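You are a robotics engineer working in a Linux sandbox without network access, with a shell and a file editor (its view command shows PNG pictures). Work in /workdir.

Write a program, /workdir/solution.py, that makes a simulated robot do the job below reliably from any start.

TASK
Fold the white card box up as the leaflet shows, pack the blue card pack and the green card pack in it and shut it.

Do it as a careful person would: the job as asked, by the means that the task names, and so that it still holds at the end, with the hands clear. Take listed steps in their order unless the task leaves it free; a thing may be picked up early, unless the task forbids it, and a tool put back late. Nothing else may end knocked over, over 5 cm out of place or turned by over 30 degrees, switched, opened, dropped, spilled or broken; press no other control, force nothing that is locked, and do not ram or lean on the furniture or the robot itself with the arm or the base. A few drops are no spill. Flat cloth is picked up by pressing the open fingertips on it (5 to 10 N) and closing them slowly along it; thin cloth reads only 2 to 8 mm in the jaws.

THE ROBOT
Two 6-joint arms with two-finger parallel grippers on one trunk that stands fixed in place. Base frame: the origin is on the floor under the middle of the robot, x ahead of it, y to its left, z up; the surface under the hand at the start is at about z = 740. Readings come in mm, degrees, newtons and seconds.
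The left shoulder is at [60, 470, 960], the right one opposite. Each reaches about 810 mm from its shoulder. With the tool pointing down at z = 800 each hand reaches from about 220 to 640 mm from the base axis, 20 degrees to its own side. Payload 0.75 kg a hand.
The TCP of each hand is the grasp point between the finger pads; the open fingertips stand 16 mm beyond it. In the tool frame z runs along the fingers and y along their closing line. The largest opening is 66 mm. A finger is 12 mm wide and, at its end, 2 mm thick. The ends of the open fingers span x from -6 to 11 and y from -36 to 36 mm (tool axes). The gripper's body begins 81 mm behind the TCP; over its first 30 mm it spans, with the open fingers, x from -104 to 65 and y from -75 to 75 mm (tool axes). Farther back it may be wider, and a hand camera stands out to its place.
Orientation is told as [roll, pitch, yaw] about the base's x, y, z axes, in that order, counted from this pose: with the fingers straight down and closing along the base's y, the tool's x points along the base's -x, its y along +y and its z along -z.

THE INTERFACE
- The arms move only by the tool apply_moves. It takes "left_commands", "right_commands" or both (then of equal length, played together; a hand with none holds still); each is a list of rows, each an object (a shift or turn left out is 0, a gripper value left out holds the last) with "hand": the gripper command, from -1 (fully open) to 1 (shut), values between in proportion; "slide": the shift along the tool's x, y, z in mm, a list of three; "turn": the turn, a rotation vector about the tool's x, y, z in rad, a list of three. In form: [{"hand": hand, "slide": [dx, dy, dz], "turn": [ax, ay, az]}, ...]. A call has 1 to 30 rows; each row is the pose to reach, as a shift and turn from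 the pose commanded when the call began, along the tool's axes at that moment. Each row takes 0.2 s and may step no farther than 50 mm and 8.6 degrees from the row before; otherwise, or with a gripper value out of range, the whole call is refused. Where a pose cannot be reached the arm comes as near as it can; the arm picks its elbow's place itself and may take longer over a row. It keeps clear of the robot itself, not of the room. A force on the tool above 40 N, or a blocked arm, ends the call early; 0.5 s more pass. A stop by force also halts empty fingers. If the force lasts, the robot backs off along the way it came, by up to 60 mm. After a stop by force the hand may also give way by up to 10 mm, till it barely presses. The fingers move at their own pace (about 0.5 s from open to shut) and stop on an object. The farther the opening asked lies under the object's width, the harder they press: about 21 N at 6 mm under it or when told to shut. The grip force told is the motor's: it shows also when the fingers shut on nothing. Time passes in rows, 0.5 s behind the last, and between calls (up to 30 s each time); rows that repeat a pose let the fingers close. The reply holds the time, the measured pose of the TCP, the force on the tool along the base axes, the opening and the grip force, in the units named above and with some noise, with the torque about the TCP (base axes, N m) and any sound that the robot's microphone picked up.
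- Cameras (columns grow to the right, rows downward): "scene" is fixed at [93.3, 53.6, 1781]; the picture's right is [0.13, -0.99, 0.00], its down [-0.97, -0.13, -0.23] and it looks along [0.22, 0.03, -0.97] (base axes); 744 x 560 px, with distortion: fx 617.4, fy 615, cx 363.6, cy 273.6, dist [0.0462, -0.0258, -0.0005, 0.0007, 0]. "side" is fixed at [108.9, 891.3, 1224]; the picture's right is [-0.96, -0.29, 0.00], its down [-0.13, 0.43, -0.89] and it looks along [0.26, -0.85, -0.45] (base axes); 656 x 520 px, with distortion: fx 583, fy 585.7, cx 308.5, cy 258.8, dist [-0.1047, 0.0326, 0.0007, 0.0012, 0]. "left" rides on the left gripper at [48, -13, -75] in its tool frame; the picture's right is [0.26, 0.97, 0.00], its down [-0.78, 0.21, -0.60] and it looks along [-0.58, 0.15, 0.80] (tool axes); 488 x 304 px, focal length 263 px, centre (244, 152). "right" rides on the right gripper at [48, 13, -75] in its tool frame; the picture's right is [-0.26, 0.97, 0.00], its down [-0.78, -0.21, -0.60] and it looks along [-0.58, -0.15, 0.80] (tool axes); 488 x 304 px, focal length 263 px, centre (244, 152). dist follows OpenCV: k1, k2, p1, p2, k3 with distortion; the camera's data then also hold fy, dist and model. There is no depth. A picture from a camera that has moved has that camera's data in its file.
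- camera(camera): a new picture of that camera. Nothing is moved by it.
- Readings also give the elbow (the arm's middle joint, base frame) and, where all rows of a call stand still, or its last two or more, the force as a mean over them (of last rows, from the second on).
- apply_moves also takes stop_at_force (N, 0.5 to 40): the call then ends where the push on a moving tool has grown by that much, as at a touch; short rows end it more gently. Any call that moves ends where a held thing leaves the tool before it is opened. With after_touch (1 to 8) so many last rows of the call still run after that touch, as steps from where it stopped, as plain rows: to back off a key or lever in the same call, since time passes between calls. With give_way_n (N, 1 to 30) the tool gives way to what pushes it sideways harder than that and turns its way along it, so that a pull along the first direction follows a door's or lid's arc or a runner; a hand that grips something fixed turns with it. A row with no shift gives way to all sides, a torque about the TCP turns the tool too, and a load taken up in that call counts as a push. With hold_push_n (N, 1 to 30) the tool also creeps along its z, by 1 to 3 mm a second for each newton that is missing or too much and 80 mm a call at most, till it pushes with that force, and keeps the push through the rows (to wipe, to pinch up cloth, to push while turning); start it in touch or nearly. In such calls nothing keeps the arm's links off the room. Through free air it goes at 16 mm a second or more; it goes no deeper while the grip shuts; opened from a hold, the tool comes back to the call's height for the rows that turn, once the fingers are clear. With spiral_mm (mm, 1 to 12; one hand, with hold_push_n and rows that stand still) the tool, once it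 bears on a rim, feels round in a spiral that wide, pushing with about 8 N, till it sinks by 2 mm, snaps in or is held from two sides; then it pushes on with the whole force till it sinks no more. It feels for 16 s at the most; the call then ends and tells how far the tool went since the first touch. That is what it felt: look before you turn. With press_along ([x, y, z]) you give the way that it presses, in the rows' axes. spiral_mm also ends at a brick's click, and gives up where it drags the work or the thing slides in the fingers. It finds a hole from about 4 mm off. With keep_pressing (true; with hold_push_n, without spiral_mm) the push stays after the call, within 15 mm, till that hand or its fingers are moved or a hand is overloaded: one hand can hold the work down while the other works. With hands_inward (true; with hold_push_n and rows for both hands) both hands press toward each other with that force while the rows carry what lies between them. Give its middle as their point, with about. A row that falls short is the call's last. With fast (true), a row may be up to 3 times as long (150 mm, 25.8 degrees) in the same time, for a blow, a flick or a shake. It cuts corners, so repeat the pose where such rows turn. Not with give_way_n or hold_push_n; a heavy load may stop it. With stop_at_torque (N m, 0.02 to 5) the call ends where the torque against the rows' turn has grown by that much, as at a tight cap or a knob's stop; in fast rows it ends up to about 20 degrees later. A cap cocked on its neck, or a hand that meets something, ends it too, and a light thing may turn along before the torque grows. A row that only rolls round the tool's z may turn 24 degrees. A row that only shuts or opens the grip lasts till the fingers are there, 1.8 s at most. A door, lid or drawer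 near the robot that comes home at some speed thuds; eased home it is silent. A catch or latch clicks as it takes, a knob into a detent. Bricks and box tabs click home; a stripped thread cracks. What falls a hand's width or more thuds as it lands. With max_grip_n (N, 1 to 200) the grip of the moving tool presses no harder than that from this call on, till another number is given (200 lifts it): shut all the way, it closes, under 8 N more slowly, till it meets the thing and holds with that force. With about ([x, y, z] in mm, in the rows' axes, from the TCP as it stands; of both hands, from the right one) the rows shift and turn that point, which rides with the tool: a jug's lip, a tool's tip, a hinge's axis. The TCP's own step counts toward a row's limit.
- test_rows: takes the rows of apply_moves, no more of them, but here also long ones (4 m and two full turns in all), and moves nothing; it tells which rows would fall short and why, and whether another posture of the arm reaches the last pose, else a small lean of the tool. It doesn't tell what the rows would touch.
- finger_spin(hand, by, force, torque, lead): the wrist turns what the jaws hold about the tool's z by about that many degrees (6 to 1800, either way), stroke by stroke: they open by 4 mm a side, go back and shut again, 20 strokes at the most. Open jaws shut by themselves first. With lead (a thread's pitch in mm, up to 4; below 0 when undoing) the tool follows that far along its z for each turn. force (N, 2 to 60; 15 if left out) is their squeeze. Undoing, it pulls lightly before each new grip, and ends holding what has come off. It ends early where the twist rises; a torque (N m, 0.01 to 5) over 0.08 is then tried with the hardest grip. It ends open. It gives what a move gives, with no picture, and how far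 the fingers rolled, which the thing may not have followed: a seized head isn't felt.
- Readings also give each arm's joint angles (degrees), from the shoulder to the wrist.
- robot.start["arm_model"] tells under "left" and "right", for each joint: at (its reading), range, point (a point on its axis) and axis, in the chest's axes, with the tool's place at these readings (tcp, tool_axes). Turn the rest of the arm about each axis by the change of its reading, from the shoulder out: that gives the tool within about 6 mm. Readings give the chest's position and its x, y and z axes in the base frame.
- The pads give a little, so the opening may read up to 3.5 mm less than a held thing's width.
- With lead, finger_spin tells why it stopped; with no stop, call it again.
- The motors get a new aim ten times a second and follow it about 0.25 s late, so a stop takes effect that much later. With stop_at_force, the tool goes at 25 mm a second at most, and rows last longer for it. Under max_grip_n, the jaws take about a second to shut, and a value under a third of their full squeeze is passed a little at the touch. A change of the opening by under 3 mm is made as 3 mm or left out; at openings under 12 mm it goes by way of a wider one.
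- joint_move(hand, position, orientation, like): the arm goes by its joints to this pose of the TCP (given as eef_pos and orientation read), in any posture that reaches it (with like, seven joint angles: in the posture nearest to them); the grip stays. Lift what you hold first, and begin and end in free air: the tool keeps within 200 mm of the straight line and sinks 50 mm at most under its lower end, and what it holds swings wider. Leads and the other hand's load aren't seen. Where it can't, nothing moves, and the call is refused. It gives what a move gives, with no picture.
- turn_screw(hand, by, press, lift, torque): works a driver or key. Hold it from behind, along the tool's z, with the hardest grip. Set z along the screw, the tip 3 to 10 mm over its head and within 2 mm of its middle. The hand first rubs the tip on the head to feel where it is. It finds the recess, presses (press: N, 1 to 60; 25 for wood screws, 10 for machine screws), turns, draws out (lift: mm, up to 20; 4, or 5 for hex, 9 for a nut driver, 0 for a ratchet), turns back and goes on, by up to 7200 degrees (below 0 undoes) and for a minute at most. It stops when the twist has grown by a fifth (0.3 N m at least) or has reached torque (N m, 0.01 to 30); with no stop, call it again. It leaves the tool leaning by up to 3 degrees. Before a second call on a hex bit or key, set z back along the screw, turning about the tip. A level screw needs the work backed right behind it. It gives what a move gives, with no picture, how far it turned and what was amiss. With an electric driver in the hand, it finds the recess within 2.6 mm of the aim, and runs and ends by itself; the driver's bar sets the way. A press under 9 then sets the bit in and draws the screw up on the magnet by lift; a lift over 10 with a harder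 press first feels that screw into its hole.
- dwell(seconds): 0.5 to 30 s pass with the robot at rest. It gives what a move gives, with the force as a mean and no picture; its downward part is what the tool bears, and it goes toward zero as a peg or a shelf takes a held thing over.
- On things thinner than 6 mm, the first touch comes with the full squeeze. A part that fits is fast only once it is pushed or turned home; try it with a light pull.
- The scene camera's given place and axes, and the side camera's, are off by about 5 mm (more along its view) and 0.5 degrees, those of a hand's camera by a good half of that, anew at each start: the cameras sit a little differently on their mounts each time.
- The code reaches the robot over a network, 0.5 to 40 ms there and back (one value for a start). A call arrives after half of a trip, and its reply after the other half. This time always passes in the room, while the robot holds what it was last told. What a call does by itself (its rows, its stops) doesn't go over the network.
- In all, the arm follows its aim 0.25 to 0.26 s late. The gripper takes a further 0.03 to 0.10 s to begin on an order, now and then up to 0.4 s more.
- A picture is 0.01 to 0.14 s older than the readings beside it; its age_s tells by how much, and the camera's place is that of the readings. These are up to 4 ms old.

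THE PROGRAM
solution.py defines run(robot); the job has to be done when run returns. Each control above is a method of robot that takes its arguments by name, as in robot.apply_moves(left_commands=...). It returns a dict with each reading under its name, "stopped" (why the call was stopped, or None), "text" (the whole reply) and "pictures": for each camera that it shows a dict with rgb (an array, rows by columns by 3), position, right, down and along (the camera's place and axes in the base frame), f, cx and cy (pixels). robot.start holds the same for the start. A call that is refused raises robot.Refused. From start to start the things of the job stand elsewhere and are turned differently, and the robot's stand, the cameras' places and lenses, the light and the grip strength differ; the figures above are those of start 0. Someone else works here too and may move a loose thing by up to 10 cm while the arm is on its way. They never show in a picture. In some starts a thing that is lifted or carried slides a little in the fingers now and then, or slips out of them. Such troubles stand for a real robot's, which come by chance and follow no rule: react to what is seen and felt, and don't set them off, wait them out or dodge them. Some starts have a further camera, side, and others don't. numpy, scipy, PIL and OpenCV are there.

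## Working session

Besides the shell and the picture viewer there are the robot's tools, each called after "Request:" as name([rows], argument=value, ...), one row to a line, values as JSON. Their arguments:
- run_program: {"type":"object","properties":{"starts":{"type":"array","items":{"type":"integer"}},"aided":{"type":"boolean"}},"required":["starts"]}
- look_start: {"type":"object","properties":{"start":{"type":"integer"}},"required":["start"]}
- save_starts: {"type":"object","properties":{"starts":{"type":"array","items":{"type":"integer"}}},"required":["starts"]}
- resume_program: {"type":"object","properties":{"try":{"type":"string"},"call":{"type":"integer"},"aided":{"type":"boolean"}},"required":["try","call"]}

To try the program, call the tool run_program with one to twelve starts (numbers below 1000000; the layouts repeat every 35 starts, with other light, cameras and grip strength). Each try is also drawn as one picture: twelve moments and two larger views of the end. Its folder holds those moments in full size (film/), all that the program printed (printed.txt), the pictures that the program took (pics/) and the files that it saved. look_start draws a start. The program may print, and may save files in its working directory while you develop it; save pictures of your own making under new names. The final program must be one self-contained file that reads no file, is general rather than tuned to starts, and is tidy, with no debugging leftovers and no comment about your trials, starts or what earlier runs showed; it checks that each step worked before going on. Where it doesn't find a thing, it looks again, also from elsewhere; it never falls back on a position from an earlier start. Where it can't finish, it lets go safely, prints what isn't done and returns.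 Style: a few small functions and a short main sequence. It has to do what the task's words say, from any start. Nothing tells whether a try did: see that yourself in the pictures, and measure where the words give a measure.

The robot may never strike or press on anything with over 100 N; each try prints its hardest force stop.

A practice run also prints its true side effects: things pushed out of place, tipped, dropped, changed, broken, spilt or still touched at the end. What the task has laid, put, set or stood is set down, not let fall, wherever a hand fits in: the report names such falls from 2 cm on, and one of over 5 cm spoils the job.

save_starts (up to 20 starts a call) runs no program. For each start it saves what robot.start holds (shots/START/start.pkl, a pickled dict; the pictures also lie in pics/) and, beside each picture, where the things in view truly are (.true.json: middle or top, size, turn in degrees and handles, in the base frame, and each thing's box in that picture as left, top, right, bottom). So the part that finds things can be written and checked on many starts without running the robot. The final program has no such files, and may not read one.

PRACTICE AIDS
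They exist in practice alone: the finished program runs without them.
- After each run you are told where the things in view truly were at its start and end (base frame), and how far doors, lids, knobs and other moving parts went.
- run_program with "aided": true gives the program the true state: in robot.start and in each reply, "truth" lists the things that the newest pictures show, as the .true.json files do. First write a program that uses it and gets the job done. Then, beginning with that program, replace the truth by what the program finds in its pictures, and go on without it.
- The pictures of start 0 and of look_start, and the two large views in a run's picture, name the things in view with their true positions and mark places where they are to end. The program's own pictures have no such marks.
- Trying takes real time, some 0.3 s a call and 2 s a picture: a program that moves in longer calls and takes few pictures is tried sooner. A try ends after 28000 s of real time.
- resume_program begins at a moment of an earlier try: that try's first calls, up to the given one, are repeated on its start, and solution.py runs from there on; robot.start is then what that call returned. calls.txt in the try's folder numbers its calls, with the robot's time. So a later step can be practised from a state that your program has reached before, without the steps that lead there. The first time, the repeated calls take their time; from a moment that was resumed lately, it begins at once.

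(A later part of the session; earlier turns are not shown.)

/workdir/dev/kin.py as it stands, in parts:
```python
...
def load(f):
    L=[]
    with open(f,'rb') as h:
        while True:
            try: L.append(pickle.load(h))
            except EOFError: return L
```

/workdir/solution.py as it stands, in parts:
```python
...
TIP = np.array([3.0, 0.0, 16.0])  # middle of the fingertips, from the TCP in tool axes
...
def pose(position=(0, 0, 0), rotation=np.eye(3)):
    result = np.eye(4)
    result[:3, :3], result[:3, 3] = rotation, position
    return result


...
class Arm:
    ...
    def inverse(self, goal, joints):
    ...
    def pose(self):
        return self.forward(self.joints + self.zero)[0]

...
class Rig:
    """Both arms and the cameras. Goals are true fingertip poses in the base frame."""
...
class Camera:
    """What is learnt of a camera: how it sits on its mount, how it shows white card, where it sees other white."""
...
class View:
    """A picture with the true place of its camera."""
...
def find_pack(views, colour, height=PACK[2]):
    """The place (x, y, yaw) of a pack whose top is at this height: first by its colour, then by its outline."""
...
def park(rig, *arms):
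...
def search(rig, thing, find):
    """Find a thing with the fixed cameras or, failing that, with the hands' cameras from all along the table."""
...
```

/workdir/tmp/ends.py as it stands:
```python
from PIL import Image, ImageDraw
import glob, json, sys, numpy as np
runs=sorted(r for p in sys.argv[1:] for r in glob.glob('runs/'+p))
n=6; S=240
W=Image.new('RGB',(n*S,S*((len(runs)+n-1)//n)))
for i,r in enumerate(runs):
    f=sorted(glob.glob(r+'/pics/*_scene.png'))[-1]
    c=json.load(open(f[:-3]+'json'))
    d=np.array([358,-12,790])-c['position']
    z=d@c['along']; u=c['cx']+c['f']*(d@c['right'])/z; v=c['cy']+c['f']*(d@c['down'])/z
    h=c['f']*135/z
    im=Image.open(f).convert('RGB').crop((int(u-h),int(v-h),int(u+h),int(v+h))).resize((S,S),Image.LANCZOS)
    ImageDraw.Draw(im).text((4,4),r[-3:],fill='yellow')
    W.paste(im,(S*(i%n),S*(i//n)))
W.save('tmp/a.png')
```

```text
Stopped (stopped in row 17 (right hand): the arm was blocked; the commanded pose is now the measured one). Not done: raise the far side; raise the near side; fold the back ears in; fold the front ears in; raise the front; roll the front in and lock it; square the back ears; raise the back; lay the lid open; fold the far wing in; fold the near wing in; fold the flap in; pack the blue pack; pack the green pack; shut the lid

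start 449: the program ran to its end; ended at 1139 s after 460 calls; force stops 0; side effects: none; picture: runs/084_start449/film.png
truly, at the start (base frame, mm): white card box middle [421.0, 105.0, 741.0], turned 4.0 degrees; blue card pack middle [430.0, -197.0, 748.0], turned 147.0 degrees; white card box inside top [421.0, 106.0, 743.0], turned 4.0 degrees; green card pack middle [326.0, 471.0, 748.0], turned 99.0 degrees; white card box left front ear middle [313.0, -3.0, 741.0], turned to -0.0 degrees (shut 90.0, open 0.0); white card box lid flap middle [400.0, 399.0, 741.0], turned to 0.0 degrees (shut 90.0, open 0.0); white card box lid middle [407.0, 306.0, 741.0], turned to -0.0 degrees (shut 90.0, open 0.0); white card box inner wall middle [433.0, -62.0, 741.0], turned to -0.0 degrees (shut 90.0, open 0.0); white card box wall top middle [431.0, -31.0, 741.0], turned to -0.0 degrees (shut 90.0, open 0.0); white card box front wall middle [429.0, 2.0, 741.0], turned to -0.0 degrees (shut 90.0, open 0.0); white card box right lid wing middle [510.0, 316.0, 741.0], turned to 0.0 degrees (shut 90.0, open 0.0); white card box left lid wing middle [303.0, 301.0, 741.0], turned to 0.0 degrees (shut 90.0, open 0.0); white card box left side middle [306.0, 96.0, 741.0], turned to -0.0 degrees (shut 90.0, open 0.0); white card box back wall middle [414.0, 208.0, 741.0], turned to -0.0 degrees (shut 90.0, open 0.0); white card box right back ear middle [529.0, 213.0, 741.0], turned to 0.0 degrees (shut 90.0, open 0.0); white card box left back ear middle [299.0, 196.0, 741.0], turned to 0.0 degrees (shut 90.0, open 0.0)
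truly, at the end (base frame, mm): white card box middle [354.0, -15.0, 741.0], turned 1.0 degrees; blue card pack middle [389.0, -9.0, 751.0], turned -89.0 degrees; white card box inside top [354.0, -13.0, 743.0], turned 1.0 degrees; green card pack middle [322.0, -9.0, 751.0], turned 91.0 degrees; white card box wall top middle [355.0, -86.0, 799.0], turned to 93.9 degrees (shut 90.0, open 0.0); white card box front wall middle [355.0, -89.0, 771.0], turned to 89.5 degrees (shut 90.0, open 0.0); white card box inner wall middle [355.0, -82.0, 770.0], turned to 85.4 degrees (shut 90.0, open 0.0); white card box lid flap middle [355.0, -78.0, 776.0], turned to 88.2 degrees (shut 90.0, open 0.0); corner carton middle [760.0, -405.0, 762.0], turned -94.0 degrees
truly, parts that move: white card box left front ear turns from 90 (shut) to 0 (open) degrees: -0 at the start, -5.6 to 172 on the way, 89.6 at the end; white card box lid flap turns from 90 (shut) to 0 (open) degrees: 0 at the start, 0 to 118.5 on the way, 88.2 at the end; white card box lid turns from 90 (shut) to 0 (open) degrees: -0 at the start, -0.2 to 91.2 on the way, 91.2 at the end; white card box inner wall turns from 90 (shut) to 0 (open) degrees: -0 at the start, -0 to 110.7 on the way, 85.4 at the end; white card box wall top turns from 90 (shut) to 0 (open) degrees: -0 at the start, -0.1 to 94.1 on the way, 93.9 at the end; white card box front wall turns from 90 (shut) to 0 (open) degrees: -0 at the start, -0 to 90.7 on the way, 89.5 at the end; white card box right lid wing turns from 90 (shut) to 0 (open) degrees: 0 at the start, 0 to 147.7 on the way, 88.2 at the end; white card box left lid wing turns from 90 (shut) to 0 (open) degrees: 0 at the start, 0 to 148.8 on the way, 88.5 at the end
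The box is folded, packed and shut.

start 450: the program ran to its end; ended at 1041 s after 402 calls; force stops 0; side effects: none; picture: runs/084_start450/film.png
truly, at the start (base frame, mm): white card box middle [399.0, 61.0, 741.0], turned -9.0 degrees; blue card pack middle [515.0, -297.0, 748.0], turned -113.0 degrees; white card box inside top [399.0, 62.0, 743.0], turned -9.0 degrees; green card pack middle [406.0, 477.0, 748.0], turned 170.0 degrees; white card box back wall middle [415.0, 163.0, 741.0], turned to -0.0 degrees (shut 90.0, open 0.0); white card box left back ear middle [301.0, 178.0, 741.0], turned to 0.0 degrees (shut 90.0, open 0.0); white card box left lid wing middle [329.0, 279.0, 741.0], turned to 0.0 degrees (shut 90.0, open 0.0); white card box lid middle [431.0, 260.0, 741.0], turned to -0.0 degrees (shut 90.0, open 0.0); white card box left front ear middle [269.0, -20.0, 741.0], turned to -0.0 degrees (shut 90.0, open 0.0); white card box left side middle [285.0, 79.0, 741.0], turned to -0.0 degrees (shut 90.0, open 0.0); white card box wall top middle [378.0, -73.0, 741.0], turned to -0.0 degrees (shut 90.0, open 0.0); white card box front wall middle [383.0, -41.0, 741.0], turned to -0.0 degrees (shut 90.0, open 0.0); white card box inner wall middle [373.0, -105.0, 741.0], turned to -0.0 degrees (shut 90.0, open 0.0); white card box right back ear middle [529.0, 141.0, 741.0], turned to 0.0 degrees (shut 90.0, open 0.0); white card box lid flap middle [446.0, 352.0, 741.0], turned to 0.0 degrees (shut 90.0, open 0.0); white card box right lid wing middle [534.0, 246.0, 741.0], turned to 0.0 degrees (shut 90.0, open 0.0)
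truly, at the end (base frame, mm): white card box middle [348.0, -7.0, 741.0], turned 0.0 degrees; blue card pack middle [392.0, 2.0, 751.0], turned -89.0 degrees; white card box inside top [348.0, -6.0, 743.0], turned 0.0 degrees; green card pack middle [317.0, 1.0, 751.0], turned 90.0 degrees; corner carton middle [710.0, -455.0, 762.0], turned -94.0 degrees; wax tin middle [710.0, -350.0, 767.0], turned -79.0 degrees; white card box wall top middle [348.0, -78.0, 799.0], turned to 93.4 degrees (shut 90.0, open 0.0); white card box front wall middle [348.0, -82.0, 771.0], turned to 89.5 degrees (shut 90.0, open 0.0); white card box inner wall middle [348.0, -75.0, 770.0], turned to 85.9 degrees (shut 90.0, open 0.0); white card box lid flap middle [348.0, -70.0, 776.0], turned to 88.2 degrees (shut 90.0, open 0.0); staple carton middle [710.0, -240.0, 762.0], turned -103.0 degrees; chalk tub middle [790.0, 530.0, 777.0], turned -96.0 degrees
truly, parts that move: white card box back wall turns from 90 (shut) to 0 (open) degrees: -0 at the start, -1.1 to 90.5 on the way, 88.6 at the end; white card box left back ear turns from 90 (shut) to 0 (open) degrees: 0 at the start, -6.2 to 172 on the way, 93.9 at the end; white card box left lid wing turns from 90 (shut) to 0 (open) degrees: 0 at the start, 0 to 147.7 on the way, 88.2 at the end; white card box lid turns from 90 (shut) to 0 (open) degrees: -0 at the start, -2.1 to 90.9 on the way, 90.9 at the end; white card box left front ear turns from 90 (shut) to 0 (open) degrees: -0 at the start, -6.3 to 172 on the way, 89.6 at the end; white card box left side turns from 90 (shut) to 0 (open) degrees: -0 at the start, -0 to 137.8 on the way, 89.6 at the end; white card box wall top turns from 90 (shut) to 0 (open) degrees: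 -0 at the start, -0.1 to 94.6 on the way, 93.4 at the end; white card box front wall turns from 90 (shut) to 0 (open) degrees: -0 at the start, -0 to 90.6 on the way, 89.5 at the end
The box is folded, packed and shut.

start 451: the program ran to its end; ended at 1069 s after 412 calls; force stops 0; side effects: none; picture: runs/084_start451/film.png
truly, at the start (base frame, mm): white card box middle [386.0, 207.0, 741.0], turned -28.0 degrees; blue card pack middle [504.0, -190.0, 748.0], turned -83.0 degrees; white card box inside top [387.0, 209.0, 743.0], turned -28.0 degrees; green card pack middle [313.0, 468.0, 748.0], turned -105.0 degrees; white card box left lid wing middle [389.0, 437.0, 741.0], turned to 0.0 degrees (shut 90.0, open 0.0); white card box left back ear middle [330.0, 349.0, 741.0], turned to 0.0 degrees (shut 90.0, open 0.0); white card box lid middle [480.0, 385.0, 741.0], turned to -0.0 degrees (shut 90.0, open 0.0); white card box inner wall middle [308.0, 59.0, 741.0], turned to -0.0 degrees (shut 90.0, open 0.0); white card box back wall middle [434.0, 298.0, 741.0], turned to -0.0 degrees (shut 90.0, open 0.0); white card box wall top middle [323.0, 87.0, 741.0], turned to -0.0 degrees (shut 90.0, open 0.0); white card box lid flap middle [523.0, 468.0, 741.0], turned to 0.0 degrees (shut 90.0, open 0.0); white card box front wall middle [338.0, 116.0, 741.0], turned to -0.0 degrees (shut 90.0, open 0.0); white card box left side middle [284.0, 261.0, 741.0], turned to -0.0 degrees (shut 90.0, open 0.0); white card box right front ear middle [442.0, 65.0, 741.0], turned to -0.0 degrees (shut 90.0, open 0.0); white card box left front ear middle [237.0, 172.0, 741.0], turned to -0.0 degrees (shut 90.0, open 0.0); white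 card box right lid wing middle [573.0, 340.0, 741.0], turned to 0.0 degrees (shut 90.0, open 0.0)
truly, at the end (base frame, mm): white card box middle [352.0, -13.0, 741.0], turned 1.0 degrees; blue card pack middle [390.0, -6.0, 751.0], turned -89.0 degrees; white card box inside top [352.0, -11.0, 743.0], turned 1.0 degrees; green card pack middle [320.0, -5.0, 751.0], turned -90.0 degrees; white card box wall top middle [352.0, -84.0, 799.0], turned to 94.2 degrees (shut 90.0, open 0.0); white card box front wall middle [352.0, -87.0, 771.0], turned to 89.5 degrees (shut 90.0, open 0.0); white card box inner wall middle [352.0, -80.0, 770.0], turned to 85.1 degrees (shut 90.0, open 0.0); white card box lid flap middle [352.0, -76.0, 775.0], turned to 87.6 degrees (shut 90.0, open 0.0); corner carton middle [760.0, -355.0, 762.0], turned -94.0 degrees
truly, parts that move: white card box left lid wing turns from 90 (shut) to 0 (open) degrees: 0 at the start, 0 to 150.8 on the way, 89.7 at the end; white card box left back ear turns from 90 (shut) to 0 (open) degrees: 0 at the start, -5.4 to 172 on the way, 93.2 at the end; white card box lid turns from 90 (shut) to 0 (open) degrees: -0 at the start, -0 to 91.4 on the way, 91.4 at the end; white card box inner wall turns from 90 (shut) to 0 (open) degrees: -0 at the start, -0.1 to 109.7 on the way, 85.1 at the end; white card box back wall turns from 90 (shut) to 0 (open) degrees: -0 at the start, -0.3 to 90.5 on the way, 88.2 at the end; white card box wall top turns from 90 (shut) to 0 (open) degrees: -0 at the start, -0.1 to 96.5 on the way, 94.2 at the end; white card box lid flap turns from 90 (shut) to 0 (open) degrees: 0 at the start, 0 to 118.5 on the way, 87.6 at the end; white card box front wall turns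 from 90 (shut) to 0 (open) degrees: -0 at the start, -0 to 90.6 on the way, 89.5 at the end
The box is folded, packed and shut.

start 452: the program ran to its end; ended at 1026 s after 398 calls; force stops 0; side effects: none; picture: runs/084_start452/film.png
truly, at the start (base frame, mm): white card box middle [345.0, 41.0, 741.0], turned 2.0 degrees; blue card pack middle [427.0, -232.0, 748.0], turned -13.0 degrees; white card box inside top [345.0, 43.0, 743.0], turned 2.0 degrees; green card pack middle [368.0, 496.0, 748.0], turned 152.0 degrees; white card box wall top middle [351.0, -95.0, 741.0], turned to -0.0 degrees (shut 90.0, open 0.0); white card box front wall middle [349.0, -62.0, 741.0], turned to -0.0 degrees (shut 90.0, open 0.0); white card box inner wall middle [352.0, -126.0, 741.0], turned to -0.0 degrees (shut 90.0, open 0.0); white card box left front ear middle [234.0, -63.0, 741.0], turned to -0.0 degrees (shut 90.0, open 0.0); white card box right front ear middle [465.0, -55.0, 741.0], turned to -0.0 degrees (shut 90.0, open 0.0); white card box left side middle [230.0, 37.0, 741.0], turned to -0.0 degrees (shut 90.0, open 0.0); white card box right side middle [461.0, 45.0, 741.0], turned to -0.0 degrees (shut 90.0, open 0.0); white card box back wall middle [342.0, 144.0, 741.0], turned to -0.0 degrees (shut 90.0, open 0.0); white card box lid middle [338.0, 242.0, 741.0], turned to -0.0 degrees (shut 90.0, open 0.0); white card box left back ear middle [226.0, 137.0, 741.0], turned to 0.0 degrees (shut 90.0, open 0.0); white card box left lid wing middle [234.0, 242.0, 741.0], turned to 0.0 degrees (shut 90.0, open 0.0); white card box right back ear middle [457.0, 145.0, 741.0], turned to 0.0 degrees (shut 90.0, open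 0.0)
truly, at the end (base frame, mm): white card box middle [347.0, -16.0, 741.0], turned 0.0 degrees; blue card pack middle [386.0, -11.0, 751.0], turned 92.0 degrees; white card box inside top [347.0, -14.0, 743.0], turned 0.0 degrees; green card pack middle [316.0, -5.0, 751.0], turned 91.0 degrees; corner carton middle [660.0, -455.0, 762.0], turned -94.0 degrees; wax tin middle [660.0, -350.0, 767.0], turned -79.0 degrees; chalk tub middle [740.0, 530.0, 777.0], turned -96.0 degrees; white card box wall top middle [347.0, -87.0, 799.0], turned to 93.9 degrees (shut 90.0, open 0.0); staple carton middle [660.0, -240.0, 762.0], turned -103.0 degrees; white card box front wall middle [347.0, -90.0, 771.0], turned to 89.5 degrees (shut 90.0, open 0.0); white card box inner wall middle [347.0, -83.0, 770.0], turned to 85.4 degrees (shut 90.0, open 0.0); paste tub middle [760.0, -450.0, 777.0], turned -82.0 degrees; white card box lid flap middle [347.0, -79.0, 776.0], turned to 88.0 degrees (shut 90.0, open 0.0)
truly, parts that move: white card box wall top turns from 90 (shut) to 0 (open) degrees: -0 at the start, -0.1 to 94.4 on the way, 93.9 at the end; white card box front wall turns from 90 (shut) to 0 (open) degrees: -0 at the start, -0 to 90.8 on the way, 89.5 at the end; white card box inner wall turns from 90 (shut) to 0 (open) degrees: -0 at the start, -0.1 to 110.4 on the way, 85.4 at the end; white card box left front ear turns from 90 (shut) to 0 (open) degrees: -0 at the start, -6.3 to 172 on the way, 89.6 at the end; white card box right front ear turns from 90 (shut) to 0 (open) degrees: -0 at the start, -7.3 to 172 on the way, 89.6 at the end; white card box left side turns from 90 (shut) to 0 (open) degrees: -0 at the start, -0 to 137.8 on the way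, 89.7 at the end; white card box right side turns from 90 (shut) to 0 (open) degrees: -0 at the start, -0 to 138.3 on the way, 89.7 at the end; white card box back wall turns from 90 (shut) to 0 (open) degrees: -0 at the start, -1.3 to 90.5 on the way, 89.5 at the end
The box is folded, packed and shut.

start 453: the program ran to its end; ended at 1065 s after 425 calls; force stops 0; side effects: none; picture: runs/084_start453/film.png
truly, at the start (base frame, mm): white card box middle [396.0, 67.0, 741.0], turned 10.0 degrees; blue card pack middle [338.0, -229.0, 748.0], turned -69.0 degrees; white card box inside top [396.0, 68.0, 743.0], turned 10.0 degrees; green card pack middle [316.0, 559.0, 748.0], turned -130.0 degrees; white card box lid middle [361.0, 265.0, 741.0], turned to -0.0 degrees (shut 90.0, open 0.0); white card box lid flap middle [344.0, 357.0, 741.0], turned to 0.0 degrees (shut 90.0, open 0.0); white card box left lid wing middle [258.0, 250.0, 741.0], turned to 0.0 degrees (shut 90.0, open 0.0); white card box right lid wing middle [462.0, 286.0, 741.0], turned to 0.0 degrees (shut 90.0, open 0.0); white card box back wall middle [378.0, 168.0, 741.0], turned to -0.0 degrees (shut 90.0, open 0.0); white card box left back ear middle [265.0, 145.0, 741.0], turned to 0.0 degrees (shut 90.0, open 0.0); white card box right back ear middle [492.0, 186.0, 741.0], turned to 0.0 degrees (shut 90.0, open 0.0); white card box left front ear middle [300.0, -52.0, 741.0], turned to -0.0 degrees (shut 90.0, open 0.0); white card box left side middle [282.0, 47.0, 741.0], turned to -0.0 degrees (shut 90.0, open 0.0); white card box front wall middle [414.0, -35.0, 741.0], turned to -0.0 degrees (shut 90.0, open 0.0); white card box wall top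 middle [420.0, -67.0, 741.0], turned to -0.0 degrees (shut 90.0, open 0.0); white card box inner wall middle [425.0, -98.0, 741.0], turned to -0.0 degrees (shut 90.0, open 0.0)
truly, at the end (base frame, mm): white card box middle [354.0, -10.0, 741.0], turned 0.0 degrees; blue card pack middle [393.0, -2.0, 751.0], turned -89.0 degrees; white card box inside top [354.0, -8.0, 743.0], turned 0.0 degrees; green card pack middle [322.0, -1.0, 751.0], turned 90.0 degrees; corner carton middle [710.0, -405.0, 762.0], turned -94.0 degrees; wax tin middle [710.0, -300.0, 767.0], turned -79.0 degrees; white card box wall top middle [354.0, -81.0, 799.0], turned to 93.9 degrees (shut 90.0, open 0.0); white card box front wall middle [354.0, -84.0, 771.0], turned to 89.5 degrees (shut 90.0, open 0.0); white card box inner wall middle [354.0, -77.0, 770.0], turned to 85.4 degrees (shut 90.0, open 0.0); white card box lid flap middle [354.0, -72.0, 777.0], turned to 88.3 degrees (shut 90.0, open 0.0); white card box left front ear middle [297.0, -81.0, 771.0], turned to 89.6 degrees (shut 90.0, open 0.0); chalk tub middle [790.0, 580.0, 777.0], turned -96.0 degrees
truly, parts that move: white card box lid turns from 90 (shut) to 0 (open) degrees: -0 at the start, -2.1 to 90.8 on the way, 90.8 at the end; white card box lid flap turns from 90 (shut) to 0 (open) degrees: 0 at the start, 0 to 116.9 on the way, 88.3 at the end; white card box left lid wing turns from 90 (shut) to 0 (open) degrees: 0 at the start, 0 to 151.4 on the way, 90.1 at the end; white card box right lid wing turns from 90 (shut) to 0 (open) degrees: 0 at the start, 0 to 146.3 on the way, 88.2 at the end; white card box back wall turns from 90 (shut) to 0 (open) degrees: -0 at the start, -1 to 90.5 on the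 way, 89.2 at the end; white card box left back ear turns from 90 (shut) to 0 (open) degrees: 0 at the start, -6.9 to 172 on the way, 93.5 at the end; white card box right back ear turns from 90 (shut) to 0 (open) degrees: 0 at the start, -6.9 to 172 on the way, 92.8 at the end; white card box left front ear turns from 90 (shut) to 0 (open) degrees: -0 at the start, -6.9 to 172 on the way, 89.6 at the end
The box is folded, packed and shut.

start 454: the program ran to its end; ended at 1142 s after 436 calls; force stops 0; side effects: none; picture: runs/084_start454/film.png
truly, at the start (base frame, mm): white card box middle [400.0, 32.0, 741.0], turned 18.0 degrees; blue card pack middle [364.0, -252.0, 748.0], turned 95.0 degrees; white card box inside top [399.0, 34.0, 743.0], turned 18.0 degrees; green card pack middle [347.0, 419.0, 748.0], turned -106.0 degrees; white card box left front ear middle [322.0, -99.0, 741.0], turned to -0.0 degrees (shut 90.0, open 0.0); white card box wall top middle [443.0, -97.0, 741.0], turned to -0.0 degrees (shut 90.0, open 0.0); white card box front wall middle [432.0, -66.0, 741.0], turned to -0.0 degrees (shut 90.0, open 0.0); white card box left side middle [290.0, -4.0, 741.0], turned to -0.0 degrees (shut 90.0, open 0.0); white card box inner wall middle [453.0, -127.0, 741.0], turned to -0.0 degrees (shut 90.0, open 0.0); white card box lid middle [337.0, 223.0, 741.0], turned to -0.0 degrees (shut 90.0, open 0.0); white card box back wall middle [368.0, 130.0, 741.0], turned to -0.0 degrees (shut 90.0, open 0.0); white card box left lid wing middle [237.0, 194.0, 741.0], turned to 0.0 degrees (shut 90.0, open 0.0); white card box left back ear middle [259.0, 91.0, 741.0], turned to 0.0 degrees (shut 90.0, open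 0.0); white card box lid flap middle [308.0, 312.0, 741.0], turned to -0.0 degrees (shut 90.0, open 0.0); white card box right lid wing middle [434.0, 259.0, 741.0], turned to 0.0 degrees (shut 90.0, open 0.0); white card box right back ear middle [478.0, 164.0, 741.0], turned to 0.0 degrees (shut 90.0, open 0.0)
truly, at the end (base frame, mm): white card box middle [357.0, -19.0, 741.0], turned 0.0 degrees; blue card pack middle [394.0, -15.0, 751.0], turned 90.0 degrees; white card box inside top [357.0, -17.0, 743.0], turned 0.0 degrees; green card pack middle [325.0, -9.0, 751.0], turned -90.0 degrees; white card box wall top middle [357.0, -90.0, 799.0], turned to 92.6 degrees (shut 90.0, open 0.0); white card box front wall middle [357.0, -93.0, 771.0], turned to 89.5 degrees (shut 90.0, open 0.0); white card box inner wall middle [357.0, -86.0, 771.0], turned to 86.6 degrees (shut 90.0, open 0.0); white card box lid flap middle [357.0, -82.0, 777.0], turned to 88.3 degrees (shut 90.0, open 0.0); corner carton middle [760.0, -455.0, 762.0], turned -94.0 degrees; wax tin middle [760.0, -350.0, 767.0], turned -79.0 degrees
truly, parts that move: white card box left front ear turns from 90 (shut) to 0 (open) degrees: -0 at the start, -5.1 to 172 on the way, 89.6 at the end; white card box wall top turns from 90 (shut) to 0 (open) degrees: -0 at the start, -0.1 to 94.5 on the way, 92.6 at the end; white card box front wall turns from 90 (shut) to 0 (open) degrees: -0 at the start, -0 to 90.6 on the way, 89.5 at the end; white card box left side turns from 90 (shut) to 0 (open) degrees: -0 at the start, -0 to 137.2 on the way, 89.5 at the end; white card box inner wall turns from 90 (shut) to 0 (open) degrees: -0 at the start, -0 to 118.9 on the way, 86.6 at the end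; white card box lid turns from 90 (shut) to 0 (open) degrees: -0 at the start, -0 to 91.1 on the way, 91.1 at the end; white card box back wall turns from 90 (shut) to 0 (open) degrees: -0 at the start, -0.9 to 90.5 on the way, 88.3 at the end; white card box left lid wing turns from 90 (shut) to 0 (open) degrees: 0 at the start, 0 to 149.2 on the way, 88.7 at the end
The box is folded, packed and shut.

start 455: the program ran to its end; ended at 1014 s after 395 calls; force stops 0; side effects: none; picture: runs/084_start455/film.png
truly, at the start (base frame, mm): white card box middle [316.0, 9.0, 741.0], turned -10.0 degrees; blue card pack middle [341.0, -277.0, 748.0], turned 79.0 degrees; white card box inside top [316.0, 11.0, 743.0], turned -10.0 degrees; green card pack middle [415.0, 431.0, 748.0], turned -54.0 degrees; white card box front wall middle [298.0, -93.0, 741.0], turned to -0.0 degrees (shut 90.0, open 0.0); white card box wall top middle [293.0, -125.0, 741.0], turned to -0.0 degrees (shut 90.0, open 0.0); white card box inner wall middle [288.0, -156.0, 741.0], turned to -0.0 degrees (shut 90.0, open 0.0); white card box right front ear middle [413.0, -109.0, 741.0], turned to -0.0 degrees (shut 90.0, open 0.0); white card box right side middle [430.0, -10.0, 741.0], turned to -0.0 degrees (shut 90.0, open 0.0); white card box left front ear middle [185.0, -70.0, 741.0], turned to -0.0 degrees (shut 90.0, open 0.0); white card box left side middle [202.0, 29.0, 741.0], turned to -0.0 degrees (shut 90.0, open 0.0); white card box lid middle [349.0, 208.0, 741.0], turned to -0.0 degrees (shut 90.0, open 0.0); white card box back wall middle [333.0, 111.0, 741.0], turned to -0.0 degrees (shut 90.0, open 0.0); white card box right back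 ear middle [446.0, 89.0, 741.0], turned to 0.0 degrees (shut 90.0, open 0.0); white card box lid flap middle [365.0, 300.0, 741.0], turned to 0.0 degrees (shut 90.0, open 0.0); white card box right lid wing middle [452.0, 194.0, 741.0], turned to 0.0 degrees (shut 90.0, open 0.0)
truly, at the end (base frame, mm): white card box middle [351.0, -9.0, 741.0], turned 1.0 degrees; blue card pack middle [393.0, -4.0, 751.0], turned 92.0 degrees; white card box inside top [351.0, -8.0, 743.0], turned 1.0 degrees; green card pack middle [319.0, -1.0, 751.0], turned -88.0 degrees; corner carton middle [660.0, -455.0, 762.0], turned -94.0 degrees; wax tin middle [660.0, -350.0, 767.0], turned -79.0 degrees; staple carton middle [660.0, -240.0, 762.0], turned -103.0 degrees; chalk tub middle [740.0, 530.0, 777.0], turned -96.0 degrees; white card box wall top middle [352.0, -80.0, 799.0], turned to 94.0 degrees (shut 90.0, open 0.0); paste tub middle [760.0, -450.0, 777.0], turned -82.0 degrees; white card box front wall middle [352.0, -84.0, 771.0], turned to 89.5 degrees (shut 90.0, open 0.0); white card box inner wall middle [352.0, -76.0, 770.0], turned to 85.3 degrees (shut 90.0, open 0.0); white card box lid flap middle [352.0, -72.0, 777.0], turned to 88.4 degrees (shut 90.0, open 0.0); white card box left front ear middle [295.0, -81.0, 771.0], turned to 89.6 degrees (shut 90.0, open 0.0); leaflet middle [614.0, 183.0, 873.0], turned -92.0 degrees; eyelet carton middle [760.0, -340.0, 762.0], turned -88.0 degrees
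truly, parts that move: white card box front wall turns from 90 (shut) to 0 (open) degrees: -0 at the start, -0 to 90.7 on the way, 89.5 at the end; white card box wall top turns from 90 (shut) to 0 (open) degrees: -0 at the start, -0.1 to 96.7 on the way, 94 at the end; white card box inner wall turns from 90 (shut) to 0 (open) degrees: -0 at the start, -0.1 to 110.6 on the way, 85.3 at the end; white card box right front ear turns from 90 (shut) to 0 (open) degrees: -0 at the start, -7.2 to 169 on the way, 89.6 at the end; white card box right side turns from 90 (shut) to 0 (open) degrees: -0 at the start, -0 to 138.3 on the way, 89.7 at the end; white card box left front ear turns from 90 (shut) to 0 (open) degrees: -0 at the start, -5.1 to 172 on the way, 89.6 at the end; white card box left side turns from 90 (shut) to 0 (open) degrees: -0 at the start, -0 to 137.2 on the way, 89.7 at the end; white card box lid turns from 90 (shut) to 0 (open) degrees: -0 at the start, -2.2 to 90.8 on the way, 90.8 at the end
The box is folded, packed and shut.

start 456: the program ran to its end; ended at 1043 s after 405 calls; force stops 0; side effects: none; picture: runs/084_start456/film.png
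truly, at the start (base frame, mm): white card box middle [292.0, 60.0, 741.0], turned -18.0 degrees; blue card pack middle [403.0, -284.0, 748.0], turned 70.0 degrees; white card box inside top [293.0, 61.0, 743.0], turned -18.0 degrees; green card pack middle [479.0, 382.0, 748.0], turned 104.0 degrees; white card box right front ear middle [372.0, -70.0, 741.0], turned to -0.0 degrees (shut 90.0, open 0.0); white card box wall top middle [251.0, -70.0, 741.0], turned to -0.0 degrees (shut 90.0, open 0.0); white card box front wall middle [261.0, -39.0, 741.0], turned to -0.0 degrees (shut 90.0, open 0.0); white card box inner wall middle [242.0, -100.0, 741.0], turned to -0.0 degrees (shut 90.0, open 0.0); white card box back wall middle [323.0, 158.0, 741.0], turned to -0.0 degrees (shut 90.0, open 0.0); white card box lid middle [353.0, 252.0, 741.0], turned to -0.0 degrees (shut 90.0, open 0.0); white card box right side middle [403.0, 25.0, 741.0], turned to -0.0 degrees (shut 90.0, open 0.0); white card box right lid wing middle [453.0, 224.0, 741.0], turned to 0.0 degrees (shut 90.0, open 0.0); white card box right back ear middle [433.0, 120.0, 741.0], turned to 0.0 degrees (shut 90.0, open 0.0); white card box lid flap middle [381.0, 341.0, 741.0], turned to 0.0 degrees (shut 90.0, open 0.0); white card box left lid wing middle [255.0, 286.0, 741.0], turned to 0.0 degrees (shut 90.0, open 0.0); white card box left back ear middle [212.0, 190.0, 741.0], turned to 0.0 degrees (shut 90.0, open 0.0)
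truly, at the end (base frame, mm): white card box middle [354.0, -15.0, 741.0], turned 0.0 degrees; blue card pack middle [391.0, -5.0, 751.0], turned 91.0 degrees; white card box inside top [354.0, -13.0, 743.0], turned 0.0 degrees; green card pack middle [322.0, -4.0, 751.0], turned 90.0 degrees; corner carton middle [660.0, -455.0, 762.0], turned -94.0 degrees; wax tin middle [660.0, -350.0, 767.0], turned -79.0 degrees; chalk tub middle [740.0, 530.0, 777.0], turned -96.0 degrees; staple carton middle [660.0, -240.0, 762.0], turned -103.0 degrees; white card box wall top middle [354.0, -86.0, 799.0], turned to 93.9 degrees (shut 90.0, open 0.0); paste tub middle [760.0, -450.0, 777.0], turned -82.0 degrees; white card box front wall middle [354.0, -89.0, 771.0], turned to 89.5 degrees (shut 90.0, open 0.0); white card box inner wall middle [354.0, -82.0, 770.0], turned to 85.4 degrees (shut 90.0, open 0.0); white card box lid flap middle [354.0, -78.0, 773.0], turned to 87.0 degrees (shut 90.0, open 0.0); white card box left front ear middle [296.0, -85.0, 771.0], turned to 89.6 degrees (shut 90.0, open 0.0); eyelet carton middle [760.0, -340.0, 762.0], turned -88.0 degrees
truly, parts that move: white card box right front ear turns from 90 (shut) to 0 (open) degrees: -0 at the start, -8.6 to 168.9 on the way, 89.6 at the end; white card box wall top turns from 90 (shut) to 0 (open) degrees: -0 at the start, -0.1 to 94.4 on the way, 93.9 at the end; white card box front wall turns from 90 (shut) to 0 (open) degrees: -0 at the start, -0 to 90.6 on the way, 89.5 at the end; white card box inner wall turns from 90 (shut) to 0 (open) degrees: -0 at the start, -0.1 to 110.8 on the way, 85.4 at the end; white card box back wall turns from 90 (shut) to 0 (open) degrees: -0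 at the start, -1.2 to 90.6 on the way, 88.2 at the end; white card box lid turns from 90 (shut) to 0 (open) degrees: -0 at the start, -2.2 to 92.2 on the way, 92.2 at the end; white card box right side turns from 90 (shut) to 0 (open) degrees: -0 at the start, -0 to 138.9 on the way, 89.7 at the end; white card box right lid wing turns from 90 (shut) to 0 (open) degrees: 0 at the start, 0 to 147.4 on the way, 88.2 at the end
The box is folded, packed and shut.
```

```bash
cd /workdir && python3 tmp/ends.py '084_*' && python3 - <<'E'
import glob,os,re,json
import numpy as np
from PIL import Image
for r in sorted(glob.glob('runs/084_*')):
    calls=[l.split() for l in open(r+'/calls.txt')]
    pics=sorted(os.path.basename(p)[:-4] for p in glob.glob(r+'/pics/*.png'))
    hand=[p for p in pics if re.search('left|right',p) and int(p[:3])>100]
    print(r[-3:],len(calls),'dwell',sum(c[-1]=='dwell' for c in calls),'joint',sum(c[-1]=='joint_move' for c in calls),'scene',sum('scene' in p for p in pics),hand)
import solution as s
for f in sorted(glob.glob('runs/083_start434/pics/*_scene.png'))[-8:-2]:
    p=json.load(open(f[:-3]+'json')); p['rgb']=np.array(Image.open(f).convert('RGB'))
    print(os.path.basename(f), s.find_pack([s.View(p,s.Camera(None))],'blue'))
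E
```

```text
446 401 dwell 21 joint 2 scene 28 ['386_right', '398_right', '404_left', '414_left']
447 400 dwell 21 joint 2 scene 29 ['385_right', '394_right', '400_left', '410_left']
448 4 dwell 0 joint 0 scene 1 []
449 460 dwell 21 joint 6 scene 35 ['401_right', '422_right', '434_right', '440_left', '461_left', '470_left']
450 402 dwell 21 joint 2 scene 29 ['391_right', '400_right', '406_left', '415_left']
451 412 dwell 21 joint 2 scene 30 ['396_right', '406_right', '412_left', '424_left']
452 398 dwell 21 joint 2 scene 28 ['383_right', '393_right', '399_left', '408_left']
453 425 dwell 21 joint 6 scene 30 ['382_right', '397_right', '412_right', '421_right', '427_left', '436_left']
454 436 dwell 24 joint 2 scene 30 ['423_right', '432_right', '438_left', '447_left']
455 395 dwell 21 joint 2 scene 28 ['383_right', '392_right', '398_left', '407_left']
456 405 dwell 21 joint 2 scene 29 ['391_right', '400_right', '406_left', '416_left']
397_scene.png [ 473.  -350.    10.5]
404_scene.png [ 473.  -350.    10.5]
420_scene.png [ 473. -349.   12.]
432_scene.png [ 389. -302.   12.]
438_scene.png [ 473.  -349.    13.5]
453_scene.png [375.  -8.  90.]
```

View /workdir/tmp/a.png

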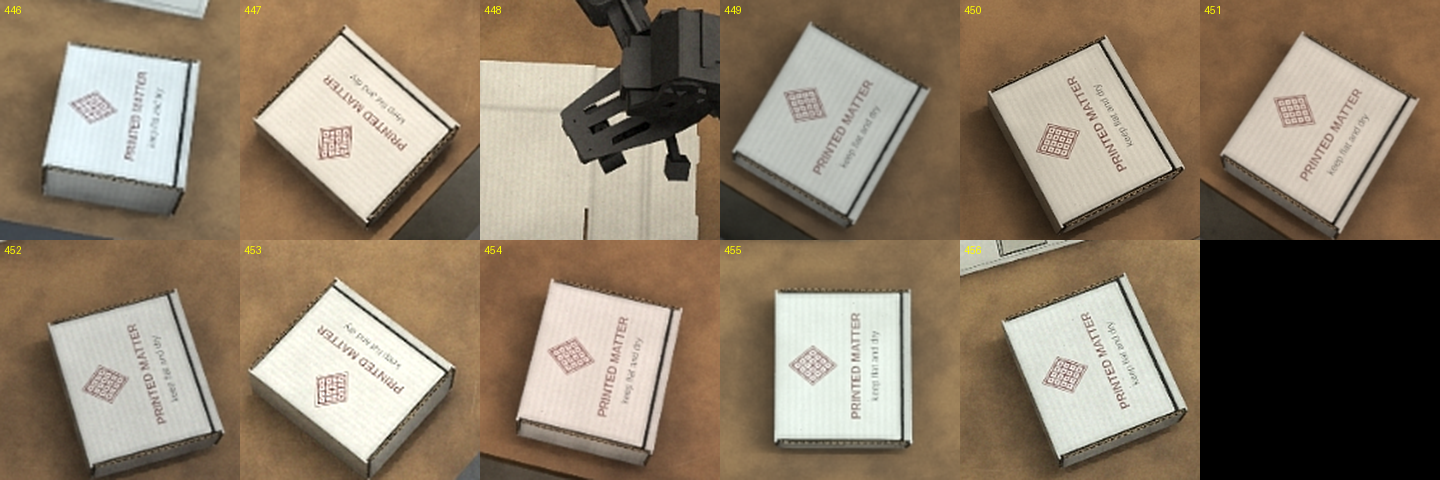

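View /workdir/runs/084_start448/film.png

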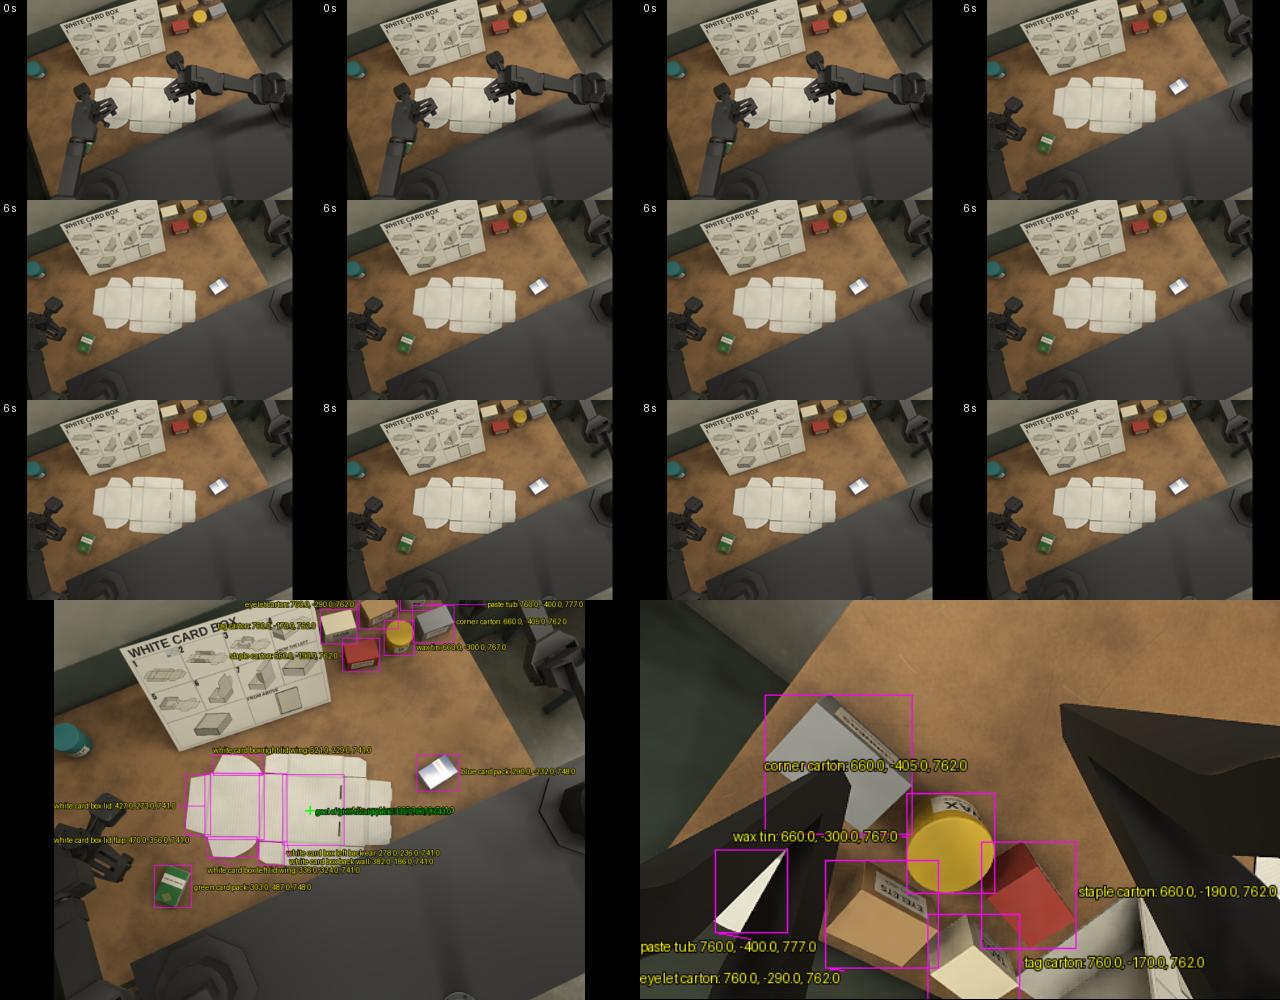

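```bash
cd /workdir && cat runs/084_start448/calls.txt; grep -l 'blocked' runs/0[5-8]*/log.txt | head -20; grep -h 'blocked' runs/0[5-8]*/log.txt | cut -c1-160 | head; cat dev/build.sh; cat dev/x9.py | head -40
cp old/final_v10.py solution.py; cat >> solution.py <<'E'


def run(robot):
    np.set_printoptions(precision=1, suppress=True)
    rig = Rig(robot)
    print(robot.start["right_eef_pos"], robot.start["right_orientation"], robot.start["right_joint angles"])
    original = rig.read
    def read(reply):
        print("\n".join(l for l in reply["text"].splitlines() if not l.startswith(("left", "chest")))[:700])
        original(reply)
    rig.read = read
    send = rig.send
    def logged(steps, options):
        for c, _ in steps[rig.right][-4:]:
            print(len(steps[rig.right]), (c @ pose(-TIP))[:3, 3], np.degrees(rig.right.inverse(c, rig.right.goal_joints)))
        send(steps, options)
    rig.send = logged
    with suppress(Failed):
        park(rig)
E
```

```text
1 4.6 s apply_moves
2 6.0 s apply_moves
3 7.1 s apply_moves
4 8.4 s apply_moves
runs/051_start18/log.txt
   !! call 42 ["stopped in row 20 (right hand): the arm was blocked (arm near the robot's body); the commanded pose is now the measured one"]
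RETRY stopped in row 20 (right hand): the arm was blocked (arm near the robot's body); the commanded pose is now the measured one ['far side']
#!/bin/bash
# dev/build.sh experiment.py [number of steps] [run to resume] [call]
cd /workdir; (cat src/[a-y]_*.py dev/hooks.py $1; echo "COUNT = ${2:-99}; RESUME = '$3', '$4'") > solution.py; python3 -m py_compile solution.py
def run(robot):
    rig, st = begin(robot); box = None
    try:
        if st is None:
            note('calib cameras', list(rig.cameras))
            if round(robot.start['left_eef_pos'][0] * 10) % 2: rig.cameras.pop('side', None); note('calib without side')
            box = find_box(rig); st = dict(state=box.state, next=0)
            if 'box' in TRUTH: rig.offset = box.place - true_place(rig); rig.offset[2] = 0; note('offset', rig.offset)
            checkpoint(rig, 'calibrated', **st)
        box = Box((0, 0, 0)); box.state = st['state']
        if st['next']: observe(rig, box)
        for i in range(st['next'], min(len(STEPS), st['next'] + COUNT)):
            do_step(rig, box, *STEPS[i][1:])
            checkpoint(rig, STEPS[i][0], state=box.state, next=i + 1)
        rig.robot.dwell(seconds=10); show(rig, 'end')
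    except Failed as e:
        note('FAILED', e); show(rig, 'failed', *rig.arms, cams=['side', 'scene'])
```

Request:
run_program(starts=[448], aided=true)

```text
start 448: the program ran to its end; ended at 5 s after 1 calls; force stops 0; side effects: none; picture: runs/085_start448/film.png
truly, at the start (base frame, mm): white card box middle [335.0, 94.0, 741.0], turned -27.0 degrees; blue card pack middle [290.0, -232.0, 748.0], turned -81.0 degrees; white card box inside top [335.0, 96.0, 743.0], turned -27.0 degrees; green card pack middle [303.0, 487.0, 748.0], turned -45.0 degrees; white card box left lid wing middle [336.0, 324.0, 741.0], turned to 0.0 degrees (shut 90.0, open 0.0); white card box lid middle [427.0, 273.0, 741.0], turned to -0.0 degrees (shut 90.0, open 0.0); white card box left back ear middle [278.0, 236.0, 741.0], turned to 0.0 degrees (shut 90.0, open 0.0); white card box lid flap middle [470.0, 356.0, 741.0], turned to 0.0 degrees (shut 90.0, open 0.0); white card box back wall middle [382.0, 186.0, 741.0], turned to -0.0 degrees (shut 90.0, open 0.0); white card box front wall middle [287.0, 3.0, 741.0], turned to -0.0 degrees (shut 90.0, open 0.0); white card box wall top middle [272.0, -26.0, 741.0], turned to -0.0 degrees (shut 90.0, open 0.0); white card box left side middle [232.0, 147.0, 741.0], turned to -0.0 degrees (shut 90.0, open 0.0); white card box right lid wing middle [521.0, 229.0, 741.0], turned to 0.0 degrees (shut 90.0, open 0.0); white card box inner wall middle [258.0, -55.0, 741.0], turned to -0.0 degrees (shut 90.0, open 0.0); white card box right front ear middle [391.0, -48.0, 741.0], turned to -0.0 degrees (shut 90.0, open 0.0); white card box left front ear middle [186.0, 58.0, 741.0], turned to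 -0.0 degrees (shut 90.0, open 0.0)
truly, at the end (base frame, mm): white card box middle [335.0, 94.0, 741.0], turned -27.0 degrees; blue card pack middle [290.0, -232.0, 748.0], turned -81.0 degrees; white card box inside top [335.0, 96.0, 743.0], turned -27.0 degrees; green card pack middle [303.0, 487.0, 748.0], turned -45.0 degrees; corner carton middle [660.0, -405.0, 762.0], turned -94.0 degrees; wax tin middle [660.0, -300.0, 767.0], turned -79.0 degrees; paste tub middle [760.0, -400.0, 777.0], turned -82.0 degrees; white card box lid flap middle [470.0, 356.0, 741.0], turned to 0.0 degrees (shut 90.0, open 0.0); white card box left lid wing middle [336.0, 324.0, 741.0], turned to 0.0 degrees (shut 90.0, open 0.0); eyelet carton middle [760.0, -290.0, 762.0], turned -88.0 degrees; staple carton middle [660.0, -190.0, 762.0], turned -103.0 degrees; white card box lid middle [427.0, 273.0, 741.0], turned to -0.0 degrees (shut 90.0, open 0.0); tag carton middle [760.0, -170.0, 762.0], turned -100.0 degrees; white card box left back ear middle [278.0, 236.0, 741.0], turned to 0.0 degrees (shut 90.0, open 0.0); white card box right lid wing middle [521.0, 229.0, 741.0], turned to 0.0 degrees (shut 90.0, open 0.0); white card box back wall middle [382.0, 186.0, 741.0], turned to -0.0 degrees (shut 90.0, open 0.0)
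truly, parts that move: white card box left lid wing turns from 90 (shut) to 0 (open) degrees: 0 at the start, 0 to 0 on the way, 0 at the end; white card box lid turns from 90 (shut) to 0 (open) degrees: -0 at the start, -0 to -0 on the way, -0 at the end; white card box left back ear turns from 90 (shut) to 0 (open) degrees: 0 at the start, 0 to 0 on the way, 0 at the end; white card box lid flap turns from 90 (shut) to 0 (open) degrees: 0 at the start, 0 to 0 on the way, 0 at the end; white card box back wall turns from 90 (shut) to 0 (open) degrees: -0 at the start, -0 to -0 on the way, -0 at the end; white card box front wall turns from 90 (shut) to 0 (open) degrees: -0 at the start, -0 to -0 on the way, -0 at the end; white card box wall top turns from 90 (shut) to 0 (open) degrees: -0 at the start, -0 to -0 on the way, -0 at the end; white card box left side turns from 90 (shut) to 0 (open) degrees: -0 at the start, -0 to -0 on the way, -0 at the end
[289.1, 4.5, 1056.5] [-0.5, 0.2, 0.2] [64.2, 49.4, 0.0, 11.4, 0.0, 119.7, 64.0]
17 [ 369.4 -400.   969.3] [ 12.7  -6.  114.6  -0.   70.  -38.8]
17 [ 376.  -433.8  955.7] [  6.5  -4.3 115.5   0.   68.4 -49.3]
17 [ 382.6 -467.7  947.8] [  0.4  -3.  115.5   0.   67.  -59.7]
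17 [ 382.6 -467.7  947.8] [  0.4  -3.  115.5   0.   67.  -59.7]
t: 4.6
right_eef_pos: [579.7, -388.7, 964.8]
right_orientation: [9.5, 8.2, 56.6]
right_contact_force: [-4.9, -1.6, -1.8]
right_moment: [-0.04, 0.08, -0.02]
right_width: 66.1
right_gripper_force: 0.1
right_joint angles: [8.8, 64.3, 0.0, 1.4, 0.4, 126.9, -47.0]
right_elbow: [353.1, -424.8, 1036.1]
right joints allow a turn about the tool's z of: [0.0, 0.0]
stops so far: 1
stopped in row 17 (right hand): the arm was blocked; the commanded pose is now the measured one
```

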